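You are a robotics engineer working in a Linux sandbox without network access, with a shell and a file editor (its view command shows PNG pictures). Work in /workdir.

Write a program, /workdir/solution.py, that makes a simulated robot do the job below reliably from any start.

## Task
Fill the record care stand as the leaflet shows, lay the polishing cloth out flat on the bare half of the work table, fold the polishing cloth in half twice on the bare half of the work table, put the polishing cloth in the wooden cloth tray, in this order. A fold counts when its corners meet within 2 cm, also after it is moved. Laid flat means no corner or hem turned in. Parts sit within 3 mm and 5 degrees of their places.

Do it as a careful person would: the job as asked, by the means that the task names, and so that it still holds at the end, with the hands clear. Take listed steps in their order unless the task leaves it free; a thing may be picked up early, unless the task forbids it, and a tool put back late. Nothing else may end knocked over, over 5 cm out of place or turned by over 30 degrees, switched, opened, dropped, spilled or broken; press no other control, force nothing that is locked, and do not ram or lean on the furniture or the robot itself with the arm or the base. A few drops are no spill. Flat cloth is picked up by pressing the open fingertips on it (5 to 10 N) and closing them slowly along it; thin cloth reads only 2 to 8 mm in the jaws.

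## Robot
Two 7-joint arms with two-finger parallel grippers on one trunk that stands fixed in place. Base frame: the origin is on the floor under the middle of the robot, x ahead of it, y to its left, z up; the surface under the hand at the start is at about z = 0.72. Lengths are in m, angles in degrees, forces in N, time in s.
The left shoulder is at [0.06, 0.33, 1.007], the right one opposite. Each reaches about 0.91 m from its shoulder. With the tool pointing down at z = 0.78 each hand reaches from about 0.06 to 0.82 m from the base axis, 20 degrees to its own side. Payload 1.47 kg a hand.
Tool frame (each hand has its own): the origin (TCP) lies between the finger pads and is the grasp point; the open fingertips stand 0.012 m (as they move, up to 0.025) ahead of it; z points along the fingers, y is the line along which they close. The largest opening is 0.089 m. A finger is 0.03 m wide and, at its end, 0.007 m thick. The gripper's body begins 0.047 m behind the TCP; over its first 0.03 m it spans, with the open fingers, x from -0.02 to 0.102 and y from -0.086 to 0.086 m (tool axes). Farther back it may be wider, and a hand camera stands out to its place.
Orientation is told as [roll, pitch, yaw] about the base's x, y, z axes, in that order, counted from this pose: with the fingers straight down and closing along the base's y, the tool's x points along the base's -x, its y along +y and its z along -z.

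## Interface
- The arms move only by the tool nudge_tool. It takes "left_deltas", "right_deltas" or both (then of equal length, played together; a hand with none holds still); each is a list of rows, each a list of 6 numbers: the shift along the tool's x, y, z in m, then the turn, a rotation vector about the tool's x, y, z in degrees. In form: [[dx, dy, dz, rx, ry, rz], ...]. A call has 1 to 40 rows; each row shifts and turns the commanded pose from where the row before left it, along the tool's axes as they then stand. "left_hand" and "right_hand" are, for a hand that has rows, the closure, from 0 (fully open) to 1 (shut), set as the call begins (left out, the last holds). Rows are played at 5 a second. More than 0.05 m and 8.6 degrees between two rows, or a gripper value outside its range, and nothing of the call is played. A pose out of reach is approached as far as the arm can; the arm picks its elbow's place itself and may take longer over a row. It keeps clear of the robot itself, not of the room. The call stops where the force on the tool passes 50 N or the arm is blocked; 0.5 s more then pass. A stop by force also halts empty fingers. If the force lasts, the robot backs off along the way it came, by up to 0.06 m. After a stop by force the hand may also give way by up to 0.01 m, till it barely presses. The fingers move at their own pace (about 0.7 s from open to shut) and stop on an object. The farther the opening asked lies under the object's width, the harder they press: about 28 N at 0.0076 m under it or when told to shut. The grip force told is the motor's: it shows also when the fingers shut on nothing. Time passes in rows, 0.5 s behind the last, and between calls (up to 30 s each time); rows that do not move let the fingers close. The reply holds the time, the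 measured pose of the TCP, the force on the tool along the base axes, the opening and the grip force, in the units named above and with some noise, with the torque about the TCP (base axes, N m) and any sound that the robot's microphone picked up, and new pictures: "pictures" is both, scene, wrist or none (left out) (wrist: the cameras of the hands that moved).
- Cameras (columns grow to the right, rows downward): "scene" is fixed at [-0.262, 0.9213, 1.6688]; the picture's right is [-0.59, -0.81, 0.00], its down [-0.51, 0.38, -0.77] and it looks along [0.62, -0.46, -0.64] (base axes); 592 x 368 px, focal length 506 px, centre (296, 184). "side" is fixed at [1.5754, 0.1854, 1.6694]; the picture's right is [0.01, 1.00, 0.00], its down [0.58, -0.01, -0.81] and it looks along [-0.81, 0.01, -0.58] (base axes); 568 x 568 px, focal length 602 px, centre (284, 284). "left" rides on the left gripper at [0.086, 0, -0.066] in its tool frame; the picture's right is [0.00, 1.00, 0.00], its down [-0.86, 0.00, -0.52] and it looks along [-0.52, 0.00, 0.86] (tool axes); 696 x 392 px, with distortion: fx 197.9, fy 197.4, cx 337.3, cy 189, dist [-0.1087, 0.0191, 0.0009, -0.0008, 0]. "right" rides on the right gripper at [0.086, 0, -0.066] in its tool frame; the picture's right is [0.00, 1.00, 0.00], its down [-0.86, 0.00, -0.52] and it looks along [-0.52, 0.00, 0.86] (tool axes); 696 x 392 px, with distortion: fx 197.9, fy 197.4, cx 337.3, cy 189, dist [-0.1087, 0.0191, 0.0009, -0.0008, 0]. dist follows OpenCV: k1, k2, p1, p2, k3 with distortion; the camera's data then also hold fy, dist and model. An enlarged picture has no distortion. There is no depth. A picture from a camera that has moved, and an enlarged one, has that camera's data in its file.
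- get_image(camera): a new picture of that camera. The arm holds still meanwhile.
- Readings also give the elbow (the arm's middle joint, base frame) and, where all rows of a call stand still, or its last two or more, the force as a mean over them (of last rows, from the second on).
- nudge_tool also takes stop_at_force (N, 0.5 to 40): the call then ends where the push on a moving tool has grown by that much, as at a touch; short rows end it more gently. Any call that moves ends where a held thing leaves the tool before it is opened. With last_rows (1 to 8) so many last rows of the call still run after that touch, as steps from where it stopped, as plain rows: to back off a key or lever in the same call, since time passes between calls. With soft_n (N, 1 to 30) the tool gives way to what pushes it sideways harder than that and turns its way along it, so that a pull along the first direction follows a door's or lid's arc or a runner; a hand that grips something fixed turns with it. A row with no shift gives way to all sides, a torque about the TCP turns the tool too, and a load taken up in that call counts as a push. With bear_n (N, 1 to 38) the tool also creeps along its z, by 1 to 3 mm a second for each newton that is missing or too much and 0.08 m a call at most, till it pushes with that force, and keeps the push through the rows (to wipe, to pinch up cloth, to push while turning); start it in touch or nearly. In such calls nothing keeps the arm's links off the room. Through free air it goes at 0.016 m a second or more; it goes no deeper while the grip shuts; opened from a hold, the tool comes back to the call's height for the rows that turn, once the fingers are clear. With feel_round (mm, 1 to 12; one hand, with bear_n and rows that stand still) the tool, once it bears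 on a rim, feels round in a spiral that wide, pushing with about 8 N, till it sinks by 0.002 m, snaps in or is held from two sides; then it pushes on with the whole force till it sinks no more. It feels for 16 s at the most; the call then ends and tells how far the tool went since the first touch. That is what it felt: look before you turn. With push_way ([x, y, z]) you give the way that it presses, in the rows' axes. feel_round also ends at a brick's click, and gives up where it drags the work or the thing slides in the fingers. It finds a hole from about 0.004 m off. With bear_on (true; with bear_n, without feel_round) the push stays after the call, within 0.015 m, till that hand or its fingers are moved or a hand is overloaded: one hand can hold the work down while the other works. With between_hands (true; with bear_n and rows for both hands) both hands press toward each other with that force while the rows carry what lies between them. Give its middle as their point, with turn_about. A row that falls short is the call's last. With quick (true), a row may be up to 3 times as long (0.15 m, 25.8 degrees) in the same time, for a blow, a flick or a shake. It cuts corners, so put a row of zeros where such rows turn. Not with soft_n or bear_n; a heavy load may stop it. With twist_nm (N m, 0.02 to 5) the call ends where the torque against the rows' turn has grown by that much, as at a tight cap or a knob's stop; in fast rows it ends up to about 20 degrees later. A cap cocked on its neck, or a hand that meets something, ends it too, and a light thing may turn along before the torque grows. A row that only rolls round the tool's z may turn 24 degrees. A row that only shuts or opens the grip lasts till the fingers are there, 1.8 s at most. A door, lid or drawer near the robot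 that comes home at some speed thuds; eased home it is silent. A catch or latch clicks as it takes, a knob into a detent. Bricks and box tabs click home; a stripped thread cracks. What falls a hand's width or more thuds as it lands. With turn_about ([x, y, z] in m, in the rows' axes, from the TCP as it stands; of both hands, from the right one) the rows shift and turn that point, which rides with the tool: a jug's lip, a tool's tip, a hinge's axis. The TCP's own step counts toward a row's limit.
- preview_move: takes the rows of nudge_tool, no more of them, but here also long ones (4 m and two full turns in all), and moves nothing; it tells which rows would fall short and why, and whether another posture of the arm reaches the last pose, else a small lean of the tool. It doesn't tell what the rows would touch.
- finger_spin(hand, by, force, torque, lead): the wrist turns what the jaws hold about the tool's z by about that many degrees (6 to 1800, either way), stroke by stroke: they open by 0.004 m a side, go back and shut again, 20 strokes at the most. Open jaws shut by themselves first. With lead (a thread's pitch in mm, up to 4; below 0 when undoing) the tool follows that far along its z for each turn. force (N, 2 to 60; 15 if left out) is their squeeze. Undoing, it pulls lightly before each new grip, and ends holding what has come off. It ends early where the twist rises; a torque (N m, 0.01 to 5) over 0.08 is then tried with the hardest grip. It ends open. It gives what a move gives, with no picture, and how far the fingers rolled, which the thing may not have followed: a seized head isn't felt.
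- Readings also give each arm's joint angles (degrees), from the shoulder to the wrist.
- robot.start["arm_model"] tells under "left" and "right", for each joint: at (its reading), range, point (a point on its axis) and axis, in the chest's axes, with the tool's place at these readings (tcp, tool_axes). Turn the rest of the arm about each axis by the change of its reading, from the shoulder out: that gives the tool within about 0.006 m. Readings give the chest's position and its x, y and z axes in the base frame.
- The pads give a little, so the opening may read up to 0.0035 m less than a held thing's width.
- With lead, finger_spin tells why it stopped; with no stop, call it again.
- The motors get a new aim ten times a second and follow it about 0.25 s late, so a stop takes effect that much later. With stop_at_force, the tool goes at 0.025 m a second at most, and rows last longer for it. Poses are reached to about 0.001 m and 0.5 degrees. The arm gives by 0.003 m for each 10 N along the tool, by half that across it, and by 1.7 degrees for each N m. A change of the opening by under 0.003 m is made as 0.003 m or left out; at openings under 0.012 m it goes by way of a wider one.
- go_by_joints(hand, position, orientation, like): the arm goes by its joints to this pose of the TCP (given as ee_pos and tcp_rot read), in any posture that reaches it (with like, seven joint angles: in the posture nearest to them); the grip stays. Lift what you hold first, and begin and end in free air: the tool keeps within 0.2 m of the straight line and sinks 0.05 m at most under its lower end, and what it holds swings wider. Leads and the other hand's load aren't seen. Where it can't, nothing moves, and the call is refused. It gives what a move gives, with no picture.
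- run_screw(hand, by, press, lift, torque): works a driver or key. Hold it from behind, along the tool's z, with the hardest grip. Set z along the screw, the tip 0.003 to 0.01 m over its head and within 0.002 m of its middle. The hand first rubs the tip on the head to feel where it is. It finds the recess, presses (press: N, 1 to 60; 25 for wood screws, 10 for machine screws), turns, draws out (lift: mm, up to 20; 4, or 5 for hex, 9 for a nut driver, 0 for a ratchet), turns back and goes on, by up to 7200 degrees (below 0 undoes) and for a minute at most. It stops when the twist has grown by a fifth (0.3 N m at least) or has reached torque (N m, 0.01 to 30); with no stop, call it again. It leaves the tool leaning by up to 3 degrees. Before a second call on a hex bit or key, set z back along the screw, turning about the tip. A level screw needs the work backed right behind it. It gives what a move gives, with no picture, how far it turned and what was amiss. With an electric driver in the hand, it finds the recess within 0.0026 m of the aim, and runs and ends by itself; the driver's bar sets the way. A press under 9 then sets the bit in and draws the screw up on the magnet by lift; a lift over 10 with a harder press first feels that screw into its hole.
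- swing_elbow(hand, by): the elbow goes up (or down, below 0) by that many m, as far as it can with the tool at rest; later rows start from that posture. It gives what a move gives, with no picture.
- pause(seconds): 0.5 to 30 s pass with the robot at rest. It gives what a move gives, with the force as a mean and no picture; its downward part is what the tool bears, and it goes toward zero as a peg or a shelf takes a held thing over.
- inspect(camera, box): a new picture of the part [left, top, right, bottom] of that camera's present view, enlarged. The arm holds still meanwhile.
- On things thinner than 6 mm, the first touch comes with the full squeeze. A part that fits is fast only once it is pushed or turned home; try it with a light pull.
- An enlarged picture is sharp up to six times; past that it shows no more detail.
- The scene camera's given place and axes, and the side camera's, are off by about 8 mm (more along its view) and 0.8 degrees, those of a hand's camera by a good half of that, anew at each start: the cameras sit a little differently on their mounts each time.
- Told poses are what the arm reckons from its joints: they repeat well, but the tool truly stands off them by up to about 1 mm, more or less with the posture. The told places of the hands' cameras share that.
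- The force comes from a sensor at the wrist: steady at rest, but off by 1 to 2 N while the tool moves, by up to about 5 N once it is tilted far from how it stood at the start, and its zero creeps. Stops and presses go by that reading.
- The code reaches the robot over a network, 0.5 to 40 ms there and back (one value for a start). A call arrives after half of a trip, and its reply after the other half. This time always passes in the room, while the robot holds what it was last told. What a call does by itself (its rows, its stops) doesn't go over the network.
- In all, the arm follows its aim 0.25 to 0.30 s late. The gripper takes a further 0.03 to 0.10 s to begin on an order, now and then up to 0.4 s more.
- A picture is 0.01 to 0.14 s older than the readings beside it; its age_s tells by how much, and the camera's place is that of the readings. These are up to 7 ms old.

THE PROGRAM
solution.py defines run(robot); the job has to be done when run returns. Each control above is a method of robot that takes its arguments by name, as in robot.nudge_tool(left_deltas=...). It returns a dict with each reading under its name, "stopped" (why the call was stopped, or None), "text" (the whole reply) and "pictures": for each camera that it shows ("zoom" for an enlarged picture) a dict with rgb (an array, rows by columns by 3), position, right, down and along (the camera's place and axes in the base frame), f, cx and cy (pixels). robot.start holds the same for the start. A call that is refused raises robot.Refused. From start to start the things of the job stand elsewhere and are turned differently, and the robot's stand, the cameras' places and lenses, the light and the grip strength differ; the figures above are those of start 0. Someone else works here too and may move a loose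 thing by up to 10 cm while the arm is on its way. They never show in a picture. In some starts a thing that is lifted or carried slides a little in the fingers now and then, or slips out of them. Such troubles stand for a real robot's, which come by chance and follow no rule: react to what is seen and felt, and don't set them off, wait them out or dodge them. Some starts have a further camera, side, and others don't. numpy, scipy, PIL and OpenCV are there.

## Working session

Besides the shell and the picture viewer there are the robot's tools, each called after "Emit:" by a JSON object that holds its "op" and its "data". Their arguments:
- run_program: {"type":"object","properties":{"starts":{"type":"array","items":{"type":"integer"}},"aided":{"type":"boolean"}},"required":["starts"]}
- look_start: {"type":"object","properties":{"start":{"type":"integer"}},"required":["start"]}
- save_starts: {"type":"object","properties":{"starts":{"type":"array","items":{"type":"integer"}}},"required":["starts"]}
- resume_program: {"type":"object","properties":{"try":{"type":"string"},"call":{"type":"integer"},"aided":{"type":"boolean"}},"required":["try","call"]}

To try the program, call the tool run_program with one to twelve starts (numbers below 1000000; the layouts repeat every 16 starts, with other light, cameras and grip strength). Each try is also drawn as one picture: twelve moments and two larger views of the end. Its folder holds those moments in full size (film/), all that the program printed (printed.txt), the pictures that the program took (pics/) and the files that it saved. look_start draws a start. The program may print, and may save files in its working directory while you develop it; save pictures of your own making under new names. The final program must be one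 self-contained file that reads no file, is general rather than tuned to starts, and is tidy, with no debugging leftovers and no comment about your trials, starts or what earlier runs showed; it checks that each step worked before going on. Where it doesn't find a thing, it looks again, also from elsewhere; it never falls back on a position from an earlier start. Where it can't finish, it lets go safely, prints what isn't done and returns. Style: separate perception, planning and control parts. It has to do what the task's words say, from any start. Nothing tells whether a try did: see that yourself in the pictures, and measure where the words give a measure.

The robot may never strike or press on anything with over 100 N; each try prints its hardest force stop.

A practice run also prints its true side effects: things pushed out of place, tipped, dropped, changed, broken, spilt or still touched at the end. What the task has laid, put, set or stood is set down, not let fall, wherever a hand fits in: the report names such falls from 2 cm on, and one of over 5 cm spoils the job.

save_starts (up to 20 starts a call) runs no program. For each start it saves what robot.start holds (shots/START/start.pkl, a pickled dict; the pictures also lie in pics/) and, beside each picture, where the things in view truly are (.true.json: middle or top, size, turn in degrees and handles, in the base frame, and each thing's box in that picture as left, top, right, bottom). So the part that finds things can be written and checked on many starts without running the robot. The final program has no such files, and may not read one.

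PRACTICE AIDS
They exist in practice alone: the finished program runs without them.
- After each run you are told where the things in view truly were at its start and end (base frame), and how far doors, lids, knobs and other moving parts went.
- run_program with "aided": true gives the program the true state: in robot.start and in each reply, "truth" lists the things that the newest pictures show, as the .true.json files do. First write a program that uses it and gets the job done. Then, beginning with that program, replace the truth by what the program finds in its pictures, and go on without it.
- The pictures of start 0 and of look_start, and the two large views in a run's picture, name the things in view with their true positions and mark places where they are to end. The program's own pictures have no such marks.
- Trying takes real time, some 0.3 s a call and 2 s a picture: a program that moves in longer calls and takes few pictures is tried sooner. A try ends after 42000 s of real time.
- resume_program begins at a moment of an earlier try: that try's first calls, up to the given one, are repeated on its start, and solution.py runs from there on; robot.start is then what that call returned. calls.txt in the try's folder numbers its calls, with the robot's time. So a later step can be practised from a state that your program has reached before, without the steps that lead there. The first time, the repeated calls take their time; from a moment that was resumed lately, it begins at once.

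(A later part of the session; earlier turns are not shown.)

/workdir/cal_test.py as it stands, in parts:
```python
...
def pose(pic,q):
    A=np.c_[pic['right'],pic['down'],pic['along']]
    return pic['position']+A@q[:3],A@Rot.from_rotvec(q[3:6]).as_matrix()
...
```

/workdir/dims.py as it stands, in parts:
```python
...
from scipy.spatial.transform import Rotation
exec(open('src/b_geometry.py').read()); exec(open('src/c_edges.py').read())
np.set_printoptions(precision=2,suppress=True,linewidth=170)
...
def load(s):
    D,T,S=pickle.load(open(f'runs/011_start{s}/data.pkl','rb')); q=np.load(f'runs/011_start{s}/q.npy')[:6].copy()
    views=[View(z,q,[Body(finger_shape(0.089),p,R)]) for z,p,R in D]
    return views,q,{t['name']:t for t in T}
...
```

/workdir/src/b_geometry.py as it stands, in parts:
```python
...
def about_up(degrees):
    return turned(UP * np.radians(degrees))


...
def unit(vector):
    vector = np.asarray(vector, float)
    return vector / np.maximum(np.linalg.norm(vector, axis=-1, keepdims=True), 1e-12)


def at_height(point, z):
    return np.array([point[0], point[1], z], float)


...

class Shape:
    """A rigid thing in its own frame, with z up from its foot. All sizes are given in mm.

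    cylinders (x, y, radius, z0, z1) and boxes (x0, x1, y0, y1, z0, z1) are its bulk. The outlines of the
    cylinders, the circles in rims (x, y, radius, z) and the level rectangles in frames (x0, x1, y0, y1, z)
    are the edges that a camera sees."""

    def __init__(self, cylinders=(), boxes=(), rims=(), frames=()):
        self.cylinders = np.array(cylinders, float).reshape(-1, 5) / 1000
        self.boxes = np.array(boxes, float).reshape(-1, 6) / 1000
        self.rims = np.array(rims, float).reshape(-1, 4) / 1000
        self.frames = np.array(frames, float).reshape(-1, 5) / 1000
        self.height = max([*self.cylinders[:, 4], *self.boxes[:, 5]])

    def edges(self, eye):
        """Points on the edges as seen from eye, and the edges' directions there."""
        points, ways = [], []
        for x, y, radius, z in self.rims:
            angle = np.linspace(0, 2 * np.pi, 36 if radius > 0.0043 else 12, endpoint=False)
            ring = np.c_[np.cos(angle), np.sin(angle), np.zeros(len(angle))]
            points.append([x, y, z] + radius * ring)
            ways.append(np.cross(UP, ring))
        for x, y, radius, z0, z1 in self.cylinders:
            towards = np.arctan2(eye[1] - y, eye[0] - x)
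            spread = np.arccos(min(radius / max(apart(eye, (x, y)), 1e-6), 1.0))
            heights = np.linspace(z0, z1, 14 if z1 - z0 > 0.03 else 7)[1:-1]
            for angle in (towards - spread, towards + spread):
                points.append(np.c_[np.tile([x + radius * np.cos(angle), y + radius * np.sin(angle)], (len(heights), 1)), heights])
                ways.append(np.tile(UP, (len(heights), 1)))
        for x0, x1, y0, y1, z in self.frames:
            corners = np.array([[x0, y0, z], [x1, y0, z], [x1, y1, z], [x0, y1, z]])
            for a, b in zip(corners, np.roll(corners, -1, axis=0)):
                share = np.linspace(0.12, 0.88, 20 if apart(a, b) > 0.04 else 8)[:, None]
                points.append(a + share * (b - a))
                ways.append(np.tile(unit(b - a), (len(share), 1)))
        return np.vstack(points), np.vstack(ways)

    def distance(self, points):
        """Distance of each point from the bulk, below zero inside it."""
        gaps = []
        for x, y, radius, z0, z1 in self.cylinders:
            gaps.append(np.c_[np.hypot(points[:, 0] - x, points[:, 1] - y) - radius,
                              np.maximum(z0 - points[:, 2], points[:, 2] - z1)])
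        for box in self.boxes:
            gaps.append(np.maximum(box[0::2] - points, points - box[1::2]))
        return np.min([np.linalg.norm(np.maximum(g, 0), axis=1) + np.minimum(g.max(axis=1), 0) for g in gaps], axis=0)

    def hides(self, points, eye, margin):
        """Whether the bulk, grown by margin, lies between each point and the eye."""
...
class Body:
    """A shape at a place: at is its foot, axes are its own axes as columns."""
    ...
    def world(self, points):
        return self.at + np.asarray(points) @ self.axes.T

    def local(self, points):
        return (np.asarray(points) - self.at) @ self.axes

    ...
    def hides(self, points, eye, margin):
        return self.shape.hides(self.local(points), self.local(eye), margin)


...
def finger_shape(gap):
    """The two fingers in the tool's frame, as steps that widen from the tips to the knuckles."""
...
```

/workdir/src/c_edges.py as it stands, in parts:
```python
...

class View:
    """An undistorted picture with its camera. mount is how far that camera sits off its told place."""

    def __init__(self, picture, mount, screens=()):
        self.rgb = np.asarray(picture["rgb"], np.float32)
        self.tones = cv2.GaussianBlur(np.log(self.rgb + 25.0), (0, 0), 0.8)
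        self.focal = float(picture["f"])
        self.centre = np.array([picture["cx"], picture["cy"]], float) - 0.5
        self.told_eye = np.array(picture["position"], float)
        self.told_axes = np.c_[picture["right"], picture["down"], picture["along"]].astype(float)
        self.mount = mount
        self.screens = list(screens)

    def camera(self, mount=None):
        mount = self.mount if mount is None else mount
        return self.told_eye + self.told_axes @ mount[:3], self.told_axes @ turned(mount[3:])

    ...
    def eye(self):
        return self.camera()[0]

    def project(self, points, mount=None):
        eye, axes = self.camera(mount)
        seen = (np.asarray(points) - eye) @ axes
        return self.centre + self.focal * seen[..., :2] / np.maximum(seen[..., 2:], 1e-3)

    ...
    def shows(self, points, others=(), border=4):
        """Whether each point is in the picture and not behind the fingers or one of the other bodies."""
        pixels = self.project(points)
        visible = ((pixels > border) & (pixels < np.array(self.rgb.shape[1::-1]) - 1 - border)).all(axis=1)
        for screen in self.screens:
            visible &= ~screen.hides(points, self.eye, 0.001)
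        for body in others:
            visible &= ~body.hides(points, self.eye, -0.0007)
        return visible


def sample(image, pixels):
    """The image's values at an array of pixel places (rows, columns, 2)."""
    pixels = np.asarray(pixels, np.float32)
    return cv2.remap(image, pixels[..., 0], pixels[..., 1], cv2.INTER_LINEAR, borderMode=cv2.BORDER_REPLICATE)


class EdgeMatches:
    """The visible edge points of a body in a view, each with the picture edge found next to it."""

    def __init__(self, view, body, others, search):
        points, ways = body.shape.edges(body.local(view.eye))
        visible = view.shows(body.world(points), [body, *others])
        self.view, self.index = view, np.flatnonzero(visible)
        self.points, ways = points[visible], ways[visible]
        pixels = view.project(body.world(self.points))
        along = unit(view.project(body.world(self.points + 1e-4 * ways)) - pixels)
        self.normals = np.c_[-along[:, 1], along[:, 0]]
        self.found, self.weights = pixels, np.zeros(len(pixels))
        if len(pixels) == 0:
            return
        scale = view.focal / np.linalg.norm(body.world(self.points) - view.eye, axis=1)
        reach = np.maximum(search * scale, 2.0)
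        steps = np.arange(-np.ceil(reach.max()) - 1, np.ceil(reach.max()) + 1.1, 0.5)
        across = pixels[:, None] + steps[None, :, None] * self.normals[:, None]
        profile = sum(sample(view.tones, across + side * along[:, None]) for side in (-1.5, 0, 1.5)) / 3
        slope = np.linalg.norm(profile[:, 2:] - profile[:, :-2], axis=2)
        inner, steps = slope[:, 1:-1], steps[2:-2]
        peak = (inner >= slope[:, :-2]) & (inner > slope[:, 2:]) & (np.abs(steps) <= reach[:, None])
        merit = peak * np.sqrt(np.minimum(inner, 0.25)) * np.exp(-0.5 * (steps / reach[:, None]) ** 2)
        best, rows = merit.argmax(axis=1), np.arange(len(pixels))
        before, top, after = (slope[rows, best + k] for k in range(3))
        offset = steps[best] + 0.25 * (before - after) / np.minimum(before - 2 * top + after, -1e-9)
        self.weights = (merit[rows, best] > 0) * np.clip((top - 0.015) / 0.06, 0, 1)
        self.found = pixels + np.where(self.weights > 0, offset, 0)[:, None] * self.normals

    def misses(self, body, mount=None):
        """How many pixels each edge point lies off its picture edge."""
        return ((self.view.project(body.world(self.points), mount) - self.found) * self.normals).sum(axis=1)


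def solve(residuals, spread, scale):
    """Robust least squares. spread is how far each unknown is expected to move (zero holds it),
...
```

View /workdir/v/a.png

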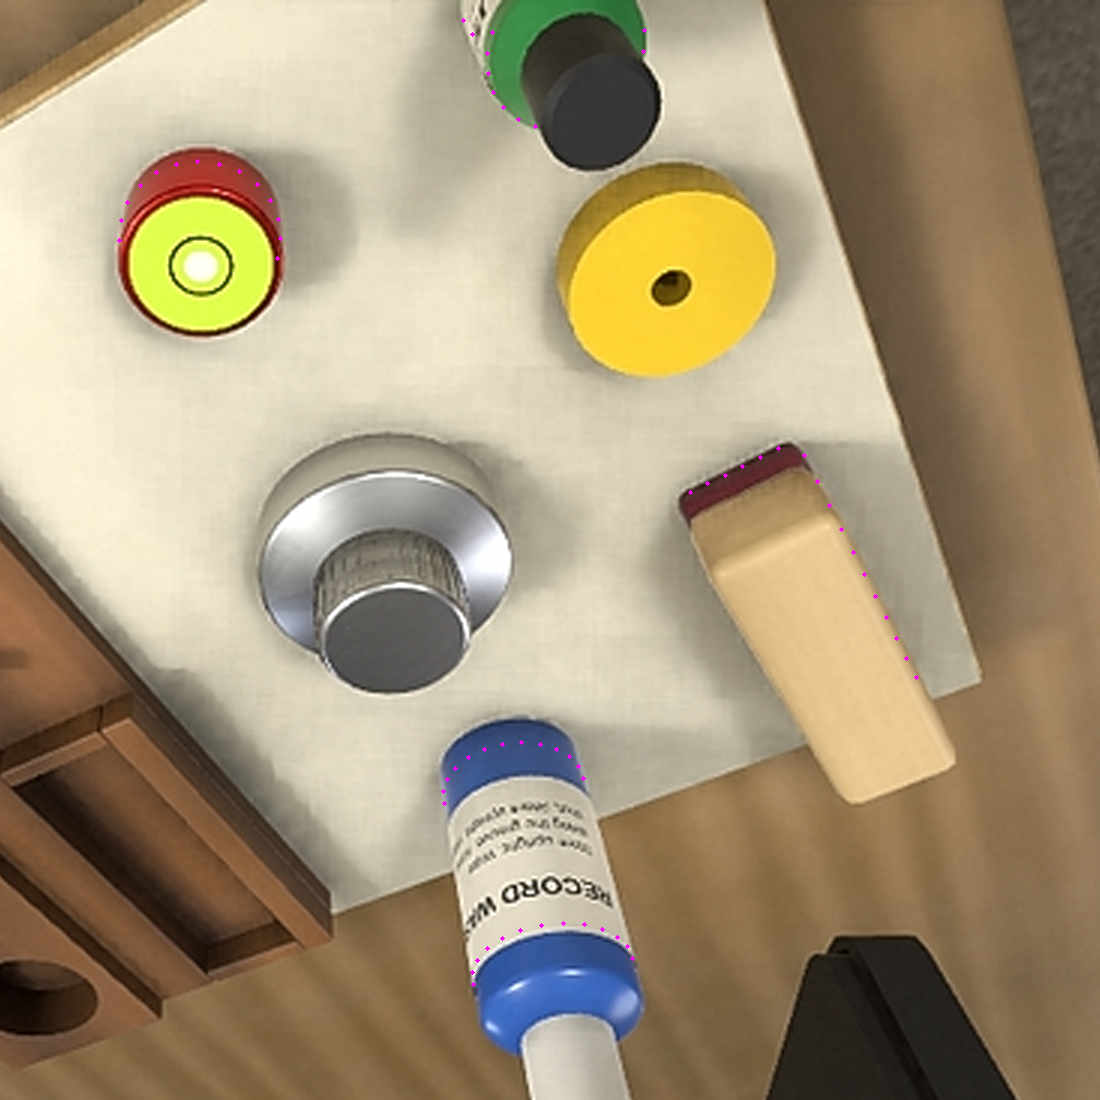

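```bash
cd /workdir/src && cat > a_head.py <<'EOF'
"""Fill the record care stand, then lay the polishing cloth flat, fold it twice and put it in its tray.

The file has five parts: geometry, what is known of the things, perception, planning and control,
followed by the steps of the job. Lengths are in m and angles in degrees unless a comment says otherwise.
"""

from dataclasses import dataclass

import cv2
import numpy as np
from scipy import ndimage
from scipy.spatial.transform import Rotation

EOF
python - <<'EOF'
s=open('b_geometry.py').read()
s=s.replace('''    are the edges that a camera sees."""

    def __init__(self, cylinders=(), boxes=(), rims=(), frames=()):''','''    are the edges that a camera sees. The circles in spots (x, y, radius, z) have the thing's colour."""

    def __init__(self, cylinders=(), boxes=(), rims=(), frames=(), colour=None, spots=()):''')
s=s.replace('''        self.height = max([*self.cylinders[:, 4], *self.boxes[:, 5]])
''','''        self.colour = colour
        self.spots = np.array([[x, y, z] + radius * way for x, y, radius, z in spots for way in circle(12)]) / 1000
        self.height = max([*self.cylinders[:, 4], *self.boxes[:, 5]])
''')
s=s.replace('''            angle = np.linspace(0, 2 * np.pi, 36 if radius > 0.0043 else 12, endpoint=False)
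            ring = np.c_[np.cos(angle), np.sin(angle), np.zeros(len(angle))]
''','''            ring = circle(36 if radius > 0.006 else 12)
''')
s=s.replace('''class Shape:''','''def circle(count):
    """So many level unit vectors, evenly spread."""
    angle = np.linspace(0, 2 * np.pi, count, endpoint=False)
    return np.c_[np.cos(angle), np.sin(angle), np.zeros(count)]


class Shape:''')
s=s.replace('''    def distance(self, points):
        """Distance of each''','''    def skin(self, spacing=0.006):
        """Points spread over the surface of the bulk."""
        def steps(low, high):
            return np.linspace(low, high, 2 + int((high - low) / spacing))

        points = []
        for x, y, radius, z0, z1 in self.cylinders:
            points += [[x, y, z] + radius * circle(4 + int(2 * np.pi * radius / spacing)) for z in steps(z0, z1)]
        for box in self.boxes:
            grid = np.stack(np.meshgrid(*map(steps, box[0::2], box[1::2])), axis=-1).reshape(-1, 3)
            points.append(grid[((grid == box[0::2]) | (grid == box[1::2])).any(axis=1)])
        return np.vstack(points)

    def distance(self, points):
        """Distance of each''')
open('b_geometry.py','w').write(s)
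EOF
cat > b_things.py <<'EOF'
# ======================================================================================
# What is known of the things: their sizes and colours, and the leaflet's steps
# ======================================================================================

TABLE_Z = 0.72

BOARD = Shape(boxes=[(-150, 150, -120, 120, 0, 28)], frames=[(-149.2, 149.2, -119.3, 119.3, 28)])
BOARD_Z = TABLE_Z + BOARD.height

# The stand's x points from the trough to the wells, its y from the pins to the wells.
STAND = Shape(
    cylinders=[(22, -72, 3, 9, 24), (-28, -24, 3, 9, 23.5)],
    boxes=[(-55, 55, -108, 108, 0, 7.5), (2, 55, 5, 108, 0, 24), (-16, 1, 5, 108, 0, 17.5), (-55, -46, 5, 108, 0, 17.5),
           (-46, -16, 5, 10.5, 0, 17.5), (-46, -16, 102.5, 108, 0, 17.5), (-50, -14, -99, -63, 0, 13.8)],
    rims=[(28, 80, 18.8, 23.6), (28, 28, 12.4, 23.6), (-32, -81, 15.8, 13.8), (-32, -81, 19.5, 13.8),
          (22, -72, 2.4, 23.8), (-28, -24, 2.5, 23.2)],
    frames=[(-55, 55, -108.3, 108.3, 7.2), (2, 55, 5, 108, 23.6), (-46.1, -15.9, 10.4, 102.6, 17.3)],
    colour="walnut", spots=[(10, -40, 12, 8), (30, -90, 10, 8), (-25, -48, 8, 8), (28, 51, 6, 24), (-8, 40, 4, 18)])
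STAND_FLOOR = 0.008

# The room behind the stand is kept free: the leaflet leans there. In the stand's frame.
LEAFLET = Shape(boxes=[(76, 300, -330, 330, -28, 50), (92, 300, -330, 330, 50, 130), (112, 300, -330, 330, 130, 250)])


@dataclass(frozen=True, eq=False)
class Part:
    """A part of the stand. seat is its place in the stand's frame and depth how far it sinks into or over
    its holder. The fingers take it where it is width wide, with their tips at the height grip above its
    foot. A part that isn't round is taken across its x, at one of the given shifts along its y."""
    name: str
    shape: Shape
    seat: tuple
    depth: float
    width: float
    grip: float
    shifts: tuple = ()

    @property
    def is_round(self):
        return not self.shifts


PARTS = (
    Part("record wash bottle",
         Shape(cylinders=[(0, 0, 17.9, 0, 75), (0, 0, 10.1, 81, 105)],
               rims=[(0, 0, 17.85, 0.5), (0, 0, 17.9, 20), (0, 0, 17.9, 65), (0, 0, 10.1, 81), (0, 0, 10.1, 104)],
               colour="blue", spots=[(0, 0, 14.5, 79), (0, 0, 18, 70), (0, 0, 18, 10)]),
         seat=(0.028, 0.080), depth=0.016, width=0.036, grip=0.045),
    Part("stylus fluid vial",
         Shape(cylinders=[(0, 0, 11.45, 0, 41), (0, 0, 7.9, 46, 64)],
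               rims=[(0, 0, 11.45, 0.5), (0, 0, 11.45, 10.2), (0, 0, 11.45, 35), (0, 0, 7.9, 46), (0, 0, 7.9, 62.7)],
               colour="green", spots=[(0, 0, 9.8, 43.5), (0, 0, 11.5, 38.5), (0, 0, 11.5, 5)]),
         seat=(0.028, 0.028), depth=0.016, width=0.023, grip=0.022),
    Part("record weight",
         Shape(cylinders=[(0, 0, 27.5, 0, 14), (0, 0, 15.6, 17.4, 36)],
               rims=[(0, 0, 27.3, 14), (0, 0, 15.6, 17.4), (0, 0, 15.6, 35)],
               colour="steel", spots=[(0, 0, 22, 16), (0, 0, 10, 36), (0, 0, 4, 36)]),
         seat=(0.022, -0.072), depth=0.016, width=0.032, grip=0.020),
    Part("single adaptor",
         Shape(cylinders=[(0, 0, 18.85, 0, 12.6)],
               rims=[(0, 0, 18.85, 0), (0, 0, 18.85, 12.6), (0, 0, 3.45, 12.6), (0, 0, 3.45, 0)],
               colour="yellow", spots=[(0, 0, 15, 13), (0, 0, 8, 13), (0, 0, 15, 0), (0, 0, 8, 0)]),
         seat=(-0.028, -0.024), depth=0.016, width=0.038, grip=0.003),
    Part("velvet record brush",
         Shape(boxes=[(-13.6, 13.6, -44.6, 44.6, 0, 29.6)],
               frames=[(-13.2, 13.2, -44, 44, 0.6), (-13.6, 13.6, -44.6, 44.6, 8), (-13.1, 13.1, -44.1, 44.1, 29.1)],
               colour="beech", spots=[(0, -32, 8, 30), (0, 0, 8, 30), (0, 32, 8, 30)]),
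         seat=(-0.031, 0.0565), depth=0.010, width=0.028, grip=0.014, shifts=(0, -0.008, 0.008, -0.016, 0.016, -0.022, 0.022)),
    Part("bubble level",
         Shape(cylinders=[(0, 0, 14.7, 0, 17.8)],
               rims=[(0, 0, 14.6, 0.5), (0, 0, 13.1, 18), (0, 0, 4.8, 18)],
               colour="lime", spots=[(0, 0, 10.5, 18), (0, 0, 8, 18)]),
         seat=(-0.032, -0.081), depth=0.006, width=0.030, grip=0.009),
)

CREAM = np.array([1.0, 0.955, 0.845])

# Green over red and blue over red of each colour, once the board's top is balanced to CREAM.
COLOURS = {
    "blue": ((1.1, 9.0), (1.35, 9.0)),
    "green": ((1.3, 9.0), (0.5, 2.2)),
    "lime": ((1.02, 1.3), (0.0, 0.58)),
    "yellow": ((0.70, 0.99), (0.0, 0.38)),
    "steel": ((0.92, 1.12), (0.895, 1.3)),
    "beech": ((0.80, 0.90), (0.53, 0.71)),
    "walnut": ((0.58, 0.755), (0.30, 0.60)),
}
EOF
python - <<'EOF'
s=open('c_edges.py').read()
s=s.replace('''    """An undistorted picture with its camera. mount is how far that camera sits off its told place."""

    def __init__(self, picture, mount, screens=()):
        self.rgb = np.asarray(picture["rgb"], np.float32)
''','''    """An undistorted picture with the camera that took it. screens are bodies that block its sight."""

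    def __init__(self, picture, camera, screens=()):
        self.rgb = np.asarray(picture["rgb"], np.float32)
''')
s=s.replace("        self.mount = mount\n        self.screens","        self.camera = camera\n        self.screens")
s=s.replace('''    def camera(self, mount=None):
        mount = self.mount if mount is None else mount''','''    def pose(self, mount=None):
        mount = self.camera.mount if mount is None else mount''')
s=s.replace("self.camera()","self.pose()").replace("self.camera(mount)","self.pose(mount)")
s=s.replace('''class View:''','''class Camera:
    """What has been learnt of a camera: how far it sits off its told place and axes (a shift and a rotation
    vector in its own axes), and the gains that take out its colour cast."""

    def __init__(self):
        self.mount = np.zeros(6)
        self.gains = np.ones(3, np.float32)


class View:''')
s=s.replace('''        return visible


def sample''','''        return visible

    def ratios(self):
        """Green over red and blue over red at each pixel."""
        colours = cv2.GaussianBlur(self.rgb, (0, 0), 1.0) * self.camera.gains + 1.0
        return colours[..., 1] / colours[..., 0], colours[..., 2] / colours[..., 0]

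    def mask(self, colour):
        inside = [(ratio > low) & (ratio < high) for ratio, (low, high) in zip(self.ratios(), COLOURS[colour])]
        return (inside[0] & inside[1]).astype(np.float32)

    def edge_tensor(self, blur):
        """The products of the colour slopes across and down the picture, averaged over blur pixels."""
        across, down = (cv2.Sobel(self.tones, cv2.CV_32F, *order, scale=1 / 8) for order in ((1, 0), (0, 1)))
        tensor = np.dstack([(a * b).sum(axis=2) for a, b in ((across, across), (across, down), (down, down))])
        tensor /= (tensor[..., :1] + tensor[..., 2:] + 0.04 ** 2)
        return cv2.GaussianBlur(tensor, (0, 0), blur) * max(1.0, blur / 1.2)


def sample''')
s=s.replace('''    """The image's values at an array of pixel places (rows, columns, 2)."""''','''    """The image's values at an array of pixel places (rows, columns, 2); zero outside it."""''').replace(", borderMode=cv2.BORDER_REPLICATE","")
s=s.replace('''        points, ways = body.shape.edges(body.local(view.eye))
        visible = view.shows(body.world(points), [body, *others])
        self.view, self.index = view, np.flatnonzero(visible)
        self.points, ways = points[visible], ways[visible]
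        pixels = view.project(body.world(self.points))
        along = unit(view.project(body.world(self.points + 1e-4 * ways)) - pixels)
        self.normals = np.c_[-along[:, 1], along[:, 0]]
''','''        self.view = view
        self.points, along = visible_edges(view, body, others)
        self.normals = np.c_[-along[:, 1], along[:, 0]]
        pixels = view.project(body.world(self.points))
''')
s=s.replace('''class EdgeMatches:''','''def visible_edges(view, body, others):
    """The body's edge points (in its own frame) that the view shows, and the edges' directions in the picture."""
    points, ways = body.shape.edges(body.local(view.eye))
    visible = view.shows(body.world(points), [body, *others])
    points, ways = points[visible], ways[visible]
    return points, unit(view.project(body.world(points + 1e-4 * ways)) - view.project(body.world(points)))


class EdgeMatches:''')
s+='''

LEVEL_SPREAD = np.array([0.005, 0.005, 0, 0, 0, 0.05])
MOUNT_SPREAD = np.array([0.004, 0.004, 0.004, 0.008, 0.008, 0.008])


def fit(bodies, views, others=(), spread=LEVEL_SPREAD, searches=(0.003, 0.002, 0.0012, 0.001), calibrate=False):
    """The bodies, moved so that their edges meet those in the views. With calibrate the mount of the views'
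    camera is found along with them."""
    bodies, camera = list(bodies), views[0].camera
    for search in searches:
        matches = [(k, EdgeMatches(view, body, [*bodies[:k], *bodies[k + 1:], *others], search))
                   for view in views for k, body in enumerate(bodies)]
        weights = np.concatenate([match.weights for _, match in matches])
        if weights.sum() < 6:
            break

        def residuals(change):
            moved = [body.moved(step) for body, step in zip(bodies, change[6:].reshape(-1, 6))]
            return np.concatenate([match.misses(moved[k], camera.mount + change[:6]) for k, match in matches]), weights

        change = solve(residuals, np.r_[MOUNT_SPREAD * calibrate, np.tile(spread, len(bodies))], 0.7)
        camera.mount = camera.mount + change[:6]
        bodies = [body.moved(step) for body, step in zip(bodies, change[6:].reshape(-1, 6))]
    return bodies


def evidence(view, body, others=()):
    """From 0 to 1, how well the view bears out the body: the share of its edges that are there, lessened
    where its colour isn't. Zero where too little of it is in sight."""
    match = EdgeMatches(view, body, others, 0.001)
    if len(match.points) < 20:
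        return 0.0
    near = max(1.0, 0.0006 * view.focal / np.linalg.norm(body.at - view.eye))
    edges = float(np.mean(match.weights * (np.abs(match.misses(body)) < near)))
    if body.shape.colour is None:
        return edges
    spots = body.world(body.shape.spots)
    spots = spots[view.shows(spots, [body, *others])]
    if len(spots) < 4:
        return 0.5 * edges
    return edges * min(1.0, float(sample(view.mask(body.shape.colour), view.project(spots)[None]).mean()) / 0.5)


def likely_places(view, guesses, reach, step, count, others=()):
    """The best few of the bodies that come from shifting the guesses by up to reach over a level grid."""
    offsets = np.arange(-reach, reach + step / 2, step)
    grid = np.stack(np.meshgrid(offsets, offsets, [0.0], indexing="ij"), axis=-1).reshape(-1, 1, 3)
    shape = guesses[0].shape
    tensor = view.edge_tensor(max(0.8, 0.45 * step * view.focal / np.linalg.norm(guesses[0].at - view.eye)))
    colour = view.mask(shape.colour)
    scores = np.zeros((len(guesses), len(grid)))
    for guess, score in zip(guesses, scores):
        spots = guess.world(shape.spots)
        spots = spots[~guess.hides(spots, view.eye, -0.0007)]
        points, ways = shape.edges(guess.local(view.eye))
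        unhidden = np.flatnonzero(~guess.hides(guess.world(points), view.eye, -0.0007))
        unhidden = unhidden[::1 + len(unhidden) // 120]
        points, ways = guess.world(points[unhidden]), ways[unhidden] @ guess.axes.T
        tinted = sample(colour, view.project(spots + grid)).mean(axis=1) if len(spots) > 3 else np.full(len(grid), 0.5)
        worth = np.flatnonzero(tinted > 0.2)
        if len(worth):
            pixels = view.project(points + grid[worth])
            u, v = np.moveaxis(unit(view.project(points + 1e-4 * ways + grid[worth]) - pixels), -1, 0)
            xx, xy, yy = np.moveaxis(sample(tensor, pixels), -1, 0)
            crossing = (v * v - u * u) * (xx - yy) - 4 * u * v * xy
            score[worth] = np.clip(crossing, -0.2, 0.7).mean(axis=1) * np.minimum(tinted[worth] / 0.6, 1)
    places = []
    for _ in range(count):
        k, cell = np.unravel_index(scores.argmax(), scores.shape)
        if scores[k, cell] <= 0.02:
            break
        places.append(Body(shape, guesses[k].at + grid[cell, 0], guesses[k].axes))
        scores[:, np.linalg.norm(grid[:, 0] - grid[cell, 0], axis=1) < 2.5 * step] = 0
    return places


def locate(view, guesses, reach, others=(), enough=0.5):
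    """The body that the view bears out best near any of the guesses, or None."""
    step = 0.002 if reach <= 0.03 else 0.004
    found = [fit([place], [view], others)[0] for place in likely_places(view, guesses, reach, step, 2 if reach <= 0.03 else 5)]
    merits = [evidence(view, body, others) for body in found]
    return found[int(np.argmax(merits))] if found and max(merits) >= enough else None


def plan_image(view, image, centre, half, step, z):
    """The image as it lies on the level z about centre: rows go along x and columns along y.
    Also gives the place of each cell."""
    offsets = np.arange(-half, half + step / 2, step)
    places = np.stack(np.meshgrid(centre[0] + offsets, centre[1] + offsets, [z], indexing="ij"), axis=-1)[:, :, 0]
    return sample(image, view.project(places)), places


def find_board(view):
    """The care board, as a bright oblong with a dark one across one end, or None."""
    step = 0.005
    plan, places = plan_image(view, view.tones[..., 2], (0.6, 0.3), 0.6, step, BOARD_Z)
    known = view.shows(places.reshape(-1, 3)).reshape(plan.shape)
    if not known.any():
        return None
    plan = np.where(known, plan, np.median(plan[known])).astype(np.float32)
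    offsets = np.arange(-0.19, 0.1901, step)
    cells = np.stack(np.meshgrid(offsets, offsets, [0.0], indexing="ij"), axis=-1)[:, :, 0]
    candidates = []
    for yaw in range(-40, 41, 4):
        x, y, _ = np.moveaxis(cells @ about_up(yaw), -1, 0)
        pattern = (np.abs(x) < 0.15) & (np.abs(y) < 0.12) & ~((np.abs(x - 0.085) < 0.055) & (np.abs(y) < 0.108))
        match = cv2.matchTemplate(plan, pattern.astype(np.float32), cv2.TM_CCOEFF_NORMED)
        row, column = np.unravel_index(match.argmax(), match.shape)
        middle = places[row + len(offsets) // 2, column + len(offsets) // 2]
        candidates.append((match.max(), Body(BOARD, at_height(middle, TABLE_Z), about_up(yaw))))
    merit, board = max(candidates, key=lambda candidate: candidate[0])
    return board if merit > 0.4 else None


def balance_colours(view, board):
    """Sets the camera's gains from the bare part of the board's top."""
    spots = board.world([[x, y, BOARD.height] for x in np.arange(-0.14, 0.02, 0.01) for y in np.arange(-0.11, 0.111, 0.01)])
    spots = spots[view.shows(spots)]
    if len(spots) < 50:
        return
    colours = sample(view.rgb, view.project(spots)[None])[0] + 1.0
    pale = colours[:, 2] / colours[:, 0] > np.percentile(colours[:, 2] / colours[:, 0], 35)
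    unclipped = pale & (colours.max(axis=1) < 250)
    colours = colours[unclipped if unclipped.sum() > 15 else pale]
    view.camera.gains = (CREAM / np.median(colours / colours[:, :1], axis=0)).astype(np.float32)
'''
open('c_edges.py','w').write(s)
EOF
cd /workdir && cat > lib.py <<'EOF'
import glob,pickle,json,time,sys,os
for _f in sorted(glob.glob('/workdir/src/*.py')): exec(compile(open(_f).read(),_f,'exec'))
np.set_printoptions(precision=2,suppress=True,linewidth=170)
def draw(view,bs,k=1.0):
    im=cv2.resize(view.rgb[...,::-1].astype(np.uint8),None,fx=k,fy=k,interpolation=cv2.INTER_CUBIC)
    for b in bs:
        m=EdgeMatches(view,b,[o for o in bs if o is not b],0.001)
        for u,w in zip(view.project(b.world(m.points)),m.weights): cv2.circle(im,tuple(int(x) for x in np.round((u+.5)*k-.5)),1 if k>1 else 0,(0,255,0) if w>.3 else (255,0,255),-1)
    return im
def undist(p):
    if 'dist' not in p: return p
    K=np.array([[p['f'],0,p['cx']-.5],[0,p['fy'],p['cy']-.5],[0,0,1]]); K2=K.copy(); K2[0,0]=K2[1,1]=p['f']*.88
    q=dict(p); q['rgb']=cv2.undistort(p['rgb'],K,np.array(p['dist']),None,K2); q['f']=K2[0,0]; return q
EOF
cat > t.py <<'EOF'
from lib import *
for s in range(16):
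    st=pickle.load(open(f'shots/{s}/start.pkl','rb')); T={}
    for f in glob.glob(f'shots/{s}/pics/*.true.json'): T.update({t['name']:t for t in json.load(open(f))['things']})
    out=''
    for c in ('left','right','scene'):
        t=time.time(); v=View(undist(st['pictures'][c]),Camera()); b=find_board(v)
        out+=f'{c} '+('None' if b is None else f"{(b.at[:2]-T['cream care board']['centre'][:2])*1000} {b.yaw:.0f}")+' | '
    print(s,out,round(time.time()-t,2))
for s in (0,3,5,10):
    D,T,S=pickle.load(open(f'runs/011_start{s}/data.pkl','rb')); T={t['name']:t for t in T}; cam=Camera()
    views=[View(z,cam,[Body(finger_shape(0.089),p,R)]) for z,p,R in D]; t=time.time()
    v=views[2]; board=find_board(v); balance_colours(v,board)
    stand=locate(v,[Body(STAND,at_height(board.world([.085,0,0]),BOARD_Z),about_up(board.yaw+a)) for a in range(-6,7,2)],0.03)
    board,stand=fit([board,stand],[v],searches=(.008,.004,.002))
    print(s,cam.gains,'stand',(stand.at[:2]-S[:2])*1000,evidence(v,stand),evidence(v,board,[stand]))
    vs=[views[i] for i in (2,0,3)]
    board,stand=fit([board,stand],vs,searches=(.012,.008,.004,.002,.001),calibrate=True)
    print('  cal',(cam.mount-np.load(f'runs/011_start{s}/q.npy'))*1000,'stand',(stand.at[:2]-S[:2])*1000,round(stand.yaw,2),round(time.time()-t,1))
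    for i in (1,2,4):
      out=''
      for p in PARTS:
        b=locate(views[i],[Body(p.shape,at_height(board.at,BOARD_Z),about_up(a)) for a in ([0] if p.is_round else range(-90,90,10))],0.2,[stand],0.1)
        out+='None | ' if b is None else f"{(b.at[:2]-T[p.name]['centre'][:2])*1000} {evidence(views[i],b,[stand]):.2f} | "
      print('   ',out,round(time.time()-t,1))
EOF
python t.py
```

```text
0 left [ 130. -465.] -40 | right [5. 5.] 0 | scene [-175. -640.] 20 |  0.02
1 left [0. 0.] 0 | right [10. 20.] 0 | scene [10.  0.] 0 |  0.02
2 left [0. 0.] 0 | right [ 0. -5.] 0 | scene [ 0. 10.] 0 |  0.02
3 left [-5.  5.] 0 | right [0. 0.] 0 | scene [10.  5.] 0 |  0.02
4 left [ 5. -5.] 0 | right [ 5. 10.] 0 | scene [-10.  -5.] 0 |  0.02
5 left [ 5. -5.] 0 | right [10.  0.] 0 | scene [-300. -480.] 16 |  0.02
6 left [5. 0.] 0 | right [5. 0.] 0 | scene [-200. -445.] 40 |  0.02
7 left [0. 0.] 0 | right [5. 0.] 0 | scene [-10.   0.] 0 |  0.02
8 left [-5. -5.] 0 | right [5. 0.] 0 | scene [10.  5.] 0 |  0.02
9 left [-10.  -5.] 0 | right [ 0. -5.] 0 | scene [ 20. 330.] -40 |  0.02
10 left [0. 0.] 0 | right [0. 0.] 0 | scene [-10. -15.] 0 |  0.02
11 left [5. 0.] 0 | right [0. 0.] 0 | scene [-10.  -5.] 0 |  0.02
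12 left [ 5. 10.] 0 | right [0. 0.] 0 | scene [ 0. 25.] 0 |  0.02
13 left [  0. -10.] 0 | right [  5. -10.] 0 | scene [-260.  315.] -12 |  0.02
14 left [0. 5.] 0 | right [15. -5.] 0 | scene [-325. -600.] 40 |  0.02
15 left [-5.  0.] 0 | right [5. 0.] 0 | scene [ 10. -15.] 0 |  0.02
0 [1.   1.01 1.  ] stand [-0.69  5.01] 0.5884922742843628 0.6257508993148804
  cal [ -5.47  -0.72   0.48  -3.34  13.34 -22.63] stand [1.42 2.14] 1.42 0.4
    [-1.57 -1.7 ] 0.91 | [ 3.37 -3.78] 0.84 | [ 0.87 -1.96] 0.87 | [ 2.01 -3.96] 0.97 | [-0.36 -5.72] 0.79 | [ 3.02 -1.75] 0.99 |  1.9
    [-1.07  0.33] 0.96 | [ 4.33 -2.47] 0.86 | [ 1.81 -0.06] 0.77 | [ 2.57 -2.46] 1.00 | [-1.84  9.75] 0.56 | [ 4.11 -0.47] 0.95 |  3.2
    [-0.24 -0.11] 0.81 | [ 3.81 -2.55] 0.85 | [1.8  0.03] 0.90 | [ 1.93 -2.23] 0.99 | [ 267.11 -134.33] 0.37 | [ 3.56 -0.58] 0.95 |  4.7Traceback (most recent call last):
  File "/workdir/t.py", line 15, in <module>
    board,stand=fit([board,stand],[v],searches=(.008,.004,.002))
                ~~~^^^^^^^^^^^^^^^^^^^^^^^^^^^^^^^^^^^^^^^^^^^^^
  File "/workdir/src/c_edges.py", line 143, in fit
    matches = [(k, EdgeMatches(view, body, [*bodies[:k], *bodies[k + 1:], *others], search))
                   ~~~~~~~~~~~^^^^^^^^^^^^^^^^^^^^^^^^^^^^^^^^^^^^^^^^^^^^^^^^^^^^^^^^^^^^^
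  File "/workdir/src/c_edges.py", line 92, in __init__
    self.points, along = visible_edges(view, body, others)
                         ~~~~~~~~~~~~~^^^^^^^^^^^^^^^^^^^^
  File "/workdir/src/c_edges.py", line 82, in visible_edges
    visible = view.shows(body.world(points), [body, *others])
  File "/workdir/src/c_edges.py", line 53, in shows
    visible &= ~body.hides(points, self.eye, -0.0007)
                ^^^^^^^^^^
AttributeError: 'NoneType' object has no attribute 'hides'
```

```bash
cd /workdir && python - <<'EOF'
s=open('src/c_edges.py').read()
a=s.index('LEVEL_SPREAD ='); b=s.index('def evidence')
s=s[:a]+'''LEVEL_SPREAD = np.array([0.005, 0.005, 0, 0, 0, 0.05])
FREE_SPREAD = np.array([0.005, 0.005, 0.005, 0.02, 0.02, 0.05])
MOUNT_SPREAD = np.array([0.004, 0.004, 0.004, 0.006, 0.006, 0.006])


def fit(body, view, others=(), spread=LEVEL_SPREAD, searches=(0.003, 0.002, 0.0012, 0.001)):
    """The body, moved so that its edges meet those in the view."""
    for search in searches:
        match = EdgeMatches(view, body, others, search)
        if match.weights.sum() < 6:
            break
        body = body.moved(solve(lambda change: (match.misses(body.moved(change)), match.weights), spread, 0.7))
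    return body


def calibrate(sightings, bodies):
    """Finds the mount of a camera along with the level places of some bodies, and returns the bodies.
    Each sighting is a view and the bodies as they fit that view alone."""
    camera = sightings[0][0].camera
    matches = [(k, EdgeMatches(view, body, [*seen[:k], *seen[k + 1:]], 0.001))
               for view, seen in sightings for k, body in enumerate(seen)]
    weights = np.r_[np.concatenate([match.weights for _, match in matches]), np.ones(6)]

    def shifted(change):
        return [body.moved(step) for body, step in zip(bodies, change[6:].reshape(-1, 6))]

    def residuals(change):
        mount, moved = camera.mount + change[:6], shifted(change)
        return np.concatenate([*(match.misses(moved[k], mount) for k, match in matches), 0.5 * mount / MOUNT_SPREAD]), weights

    for scale in (8, 3, 1, 0.7, 0.7):
        change = solve(residuals, np.r_[MOUNT_SPREAD, np.tile(LEVEL_SPREAD, len(bodies))], scale)
        camera.mount, bodies = camera.mount + change[:6], shifted(change)
    return bodies


'''+s[b:]
s=s.replace("def locate(view, guesses, reach, others=(), enough=0.5):","def locate(view, guesses, reach, others=(), enough=0.5, spread=LEVEL_SPREAD):")
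s=s.replace("[fit([place], [view], others)[0] for place","[fit(place, view, others, spread) for place")
s=s.replace('''def balance_colours''','''def sight_stand(view, board):
    """The board and the stand on it as they fit this view alone, whatever the camera's mount, or None."""
    guesses = [Body(STAND, board.world([0.085, 0, BOARD.height]), about_up(board.yaw + turn)) for turn in range(-30, 31, 2)]
    stand = locate(view, guesses[12:19], 0.03, (), 0.45, FREE_SPREAD) or locate(view, guesses, 0.13, (), 0.45, FREE_SPREAD)
    if stand is None:
        return None
    return [fit(board, view, [stand], FREE_SPREAD, (0.008, 0.005, 0.003, 0.002, 0.001)), stand]


def balance_colours''')
open('src/c_edges.py','w').write(s)
EOF
cat > t.py <<'EOF'
from lib import *
for s in (0,3,5,10):
  for sel in ((2,0,3),(1,4,3),(5,2),(0,1,2,3,4,5)):
    D,T,S=pickle.load(open(f'runs/011_start{s}/data.pkl','rb')); T={t['name']:t for t in T}; cam=Camera()
    views=[View(z,cam,[Body(finger_shape(0.089),p,R)]) for z,p,R in D]; t=time.time()
    v=views[2]; board=find_board(v); balance_colours(v,board)
    sg=[(views[i],sight_stand(views[i],board)) for i in sel]
    ev=[(round(evidence(v,b[0],b[1:]),2),round(evidence(v,b[1]),2)) for v,b in sg]
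    board,stand=calibrate(sg,[board,Body(STAND,at_height(sg[0][1][1].at,BOARD_Z),about_up(sg[0][1][1].yaw))])
    print(s,'cal',(cam.mount-np.load(f'runs/011_start{s}/q.npy'))*1000,'stand',(stand.at[:2]-S[:2])*1000,round(stand.yaw,2),round(time.time()-t,1),ev if len(sel)>5 else '')
  for i in (1,2,4):
      out=''
      for p in PARTS:
        b=locate(views[i],[Body(p.shape,at_height(board.at,BOARD_Z),about_up(a)) for a in ([0] if p.is_round else range(-90,90,10))],0.2,[stand],0.1)
        out+='None | ' if b is None else f"{(b.at[:2]-T[p.name]['centre'][:2])*1000} {evidence(views[i],b,[stand]):.2f} | "
      print('   ',out,round(time.time()-t,1))
EOF
python t.py
```

```text
0 cal [ -6.24  -0.72   0.51  -3.49  15.73 -24.51] stand [1.4  2.46] 1.57 0.7 
0 cal [ -5.69  -0.69   0.6   -4.08  13.41 -23.21] stand [1.3  2.43] 1.44 0.6 
0 cal [ -3.29   0.08   0.     2.37   9.34 -10.33] stand [1.01 0.96] 0.88 0.4 
0 cal [ -6.17  -0.47   0.58  -2.62  15.77 -24.68] stand [1.24 2.48] 1.58 1.2 [(0.58, 0.93), (0.94, 0.87), (0.93, 0.98), (0.51, 0.96), (0.96, 0.95), (0.94, 0.91)]
    [-1.85 -1.79] 0.91 | [ 3.67 -3.99] 0.84 | [ 0.83 -2.  ] 0.87 | [ 2.09 -4.21] 0.97 | [-0.57 -5.98] 0.78 | [ 3.25 -1.79] 0.99 |  2.5
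    [-1.32  0.2 ] 0.95 | [ 4.48 -2.71] 0.85 | [ 1.73 -0.16] 0.78 | [ 2.55 -2.73] 1.00 | [-1.03 -3.03] 0.60 | [ 4.26 -0.55] 0.96 |  3.8
    [-0.3  -0.14] 0.79 | [ 4.03 -2.79] 0.85 | [ 1.85 -0.01] 0.89 | [ 1.96 -2.45] 0.99 | [ 267.15 -133.96] 0.39 | [ 2.73 -2.24] 0.77 |  5.0
3 cal [-1.12  0.78 -0.2   2.7   2.62 -8.46] stand [0.36 0.75] 0.54 0.7 
3 cal [ -3.22   0.27  -0.11   1.33   9.4  -20.  ] stand [0.4  1.83] 1.32 0.6 
3 cal [ 0.16 -0.08 -0.06  1.33 -2.72  2.47] stand [ 0.63 -0.67] -0.17 0.4 
3 cal [ -2.04   0.1   -0.09   1.05   5.3  -11.12] stand [0.44 0.95] 0.73 1.2 [(0.88, 0.9), (0.88, 0.85), (0.88, 0.92), (0.68, 0.93), (0.93, 0.91), (0.84, 0.85)]
    [-0.71 -0.74] 0.79 | None | [ 0.33 -1.14] 0.79 | [ 0.84 -2.02] 0.97 | [-0.28 -1.59] 0.76 | [ 1.37 -1.04] 0.96 |  3.0
    [-0.67 -0.55] 0.78 | [ 1.48 -1.66] 0.79 | [ 0.71 -0.53] 0.77 | [ 0.9  -1.68] 0.97 | [-0.83 -1.95] 0.73 | [ 1.48 -0.92] 0.95 |  4.5
    [-0.41 -0.02] 0.86 | [ 1.25 -1.54] 0.72 | [ 0.62 -0.1 ] 0.76 | [ 0.71 -1.22] 0.94 | [ 6.62 -6.93] 0.25 | [ 1.41 -0.56] 0.92 |  5.8
5 cal [ 0.36  0.14  0.04  0.57 -1.94  2.32] stand [ 0.36 -0.5 ] -0.17 0.6 
5 cal [-1.16 -0.08 -0.12 -0.32  1.39 -1.43] stand [0.67 0.36] 0.1 0.6 
5 cal [-1.47  0.23 -0.46  1.51  2.47 -0.16] stand [ 0.81 -0.61] 0.07 0.4 
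5 cal [-0.93 -0.06 -0.26  0.12  1.6  -0.4 ] stand [ 0.53 -0.09] 0.04 1.2 [(0.72, 0.92), (0.84, 0.93), (0.87, 0.97), (0.79, 0.95), (0.94, 0.97), (0.58, 0.93)]
    [0.37 0.46] 0.97 | [ 0.41 -0.24] 0.70 | [ 0.41 -0.06] 0.85 | [ 0.26 -0.17] 0.96 | [ 0.48 -0.32] 0.79 | [ 0.36 -0.14] 0.97 |  3.0
    [ 0.41 -0.  ] 0.94 | [ 0.51 -0.53] 0.89 | [ 0.84 -0.17] 0.82 | [ 0.45 -0.46] 1.00 | [ 0.03 -0.62] 0.62 | [ 0.58 -0.57] 0.95 |  4.5
    [0.46 0.38] 0.90 | [ 0.31 -0.14] 0.86 | [0.74 0.62] 0.88 | [0.26 0.07] 1.00 | [ 5.49 -1.29] 0.37 | [ 0.37 -0.08] 0.91 |  5.9
10 cal [-0.69 -0.35 -0.35  0.02  1.74 -5.16] stand [-0.02  0.02] 0.36 0.6 
10 cal [ 0.14 -0.36 -0.16 -0.27 -0.69 -4.06] stand [-0.16 -0.12] 0.25 0.6 
10 cal [-0.01 -0.77 -0.25  0.8  -1.27  1.64] stand [ 0.31 -1.13] -0.12 0.4 
10 cal [ 0.46 -0.62 -0.3  -0.37 -1.97  0.99] stand [ 0.05 -0.7 ] -0.06 1.1 [(0.88, 0.87), (0.93, 0.59), (0.86, 0.95), (0.78, 0.93), (0.92, 0.95), (0.81, 0.88)]
    [ 0.06 -0.44] 0.74 | [-0.5 -0.7] 0.60 | [-0.19 -0.99] 0.83 | [-0.32 -0.71] 0.99 | [ 0.22 -0.07] 0.72 | [-0.47 -0.81] 0.96 |  2.8
    [0.04 0.09] 0.85 | [-0.17 -0.31] 0.78 | [ 0.41 -0.25] 0.69 | [ 0.17 -0.28] 0.96 | [-0.37 -0.34] 0.71 | [-0.02 -0.51] 0.95 |  4.1
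    [ 0.02 -0.54] 0.88 | [-0.14 -0.57] 0.65 | [ 0.35 -0.34] 0.73 | [ 0.21 -0.36] 0.96 | [ 8.48 -0.51] 0.30 | [-0.02 -0.62] 0.88 |  5.5
```

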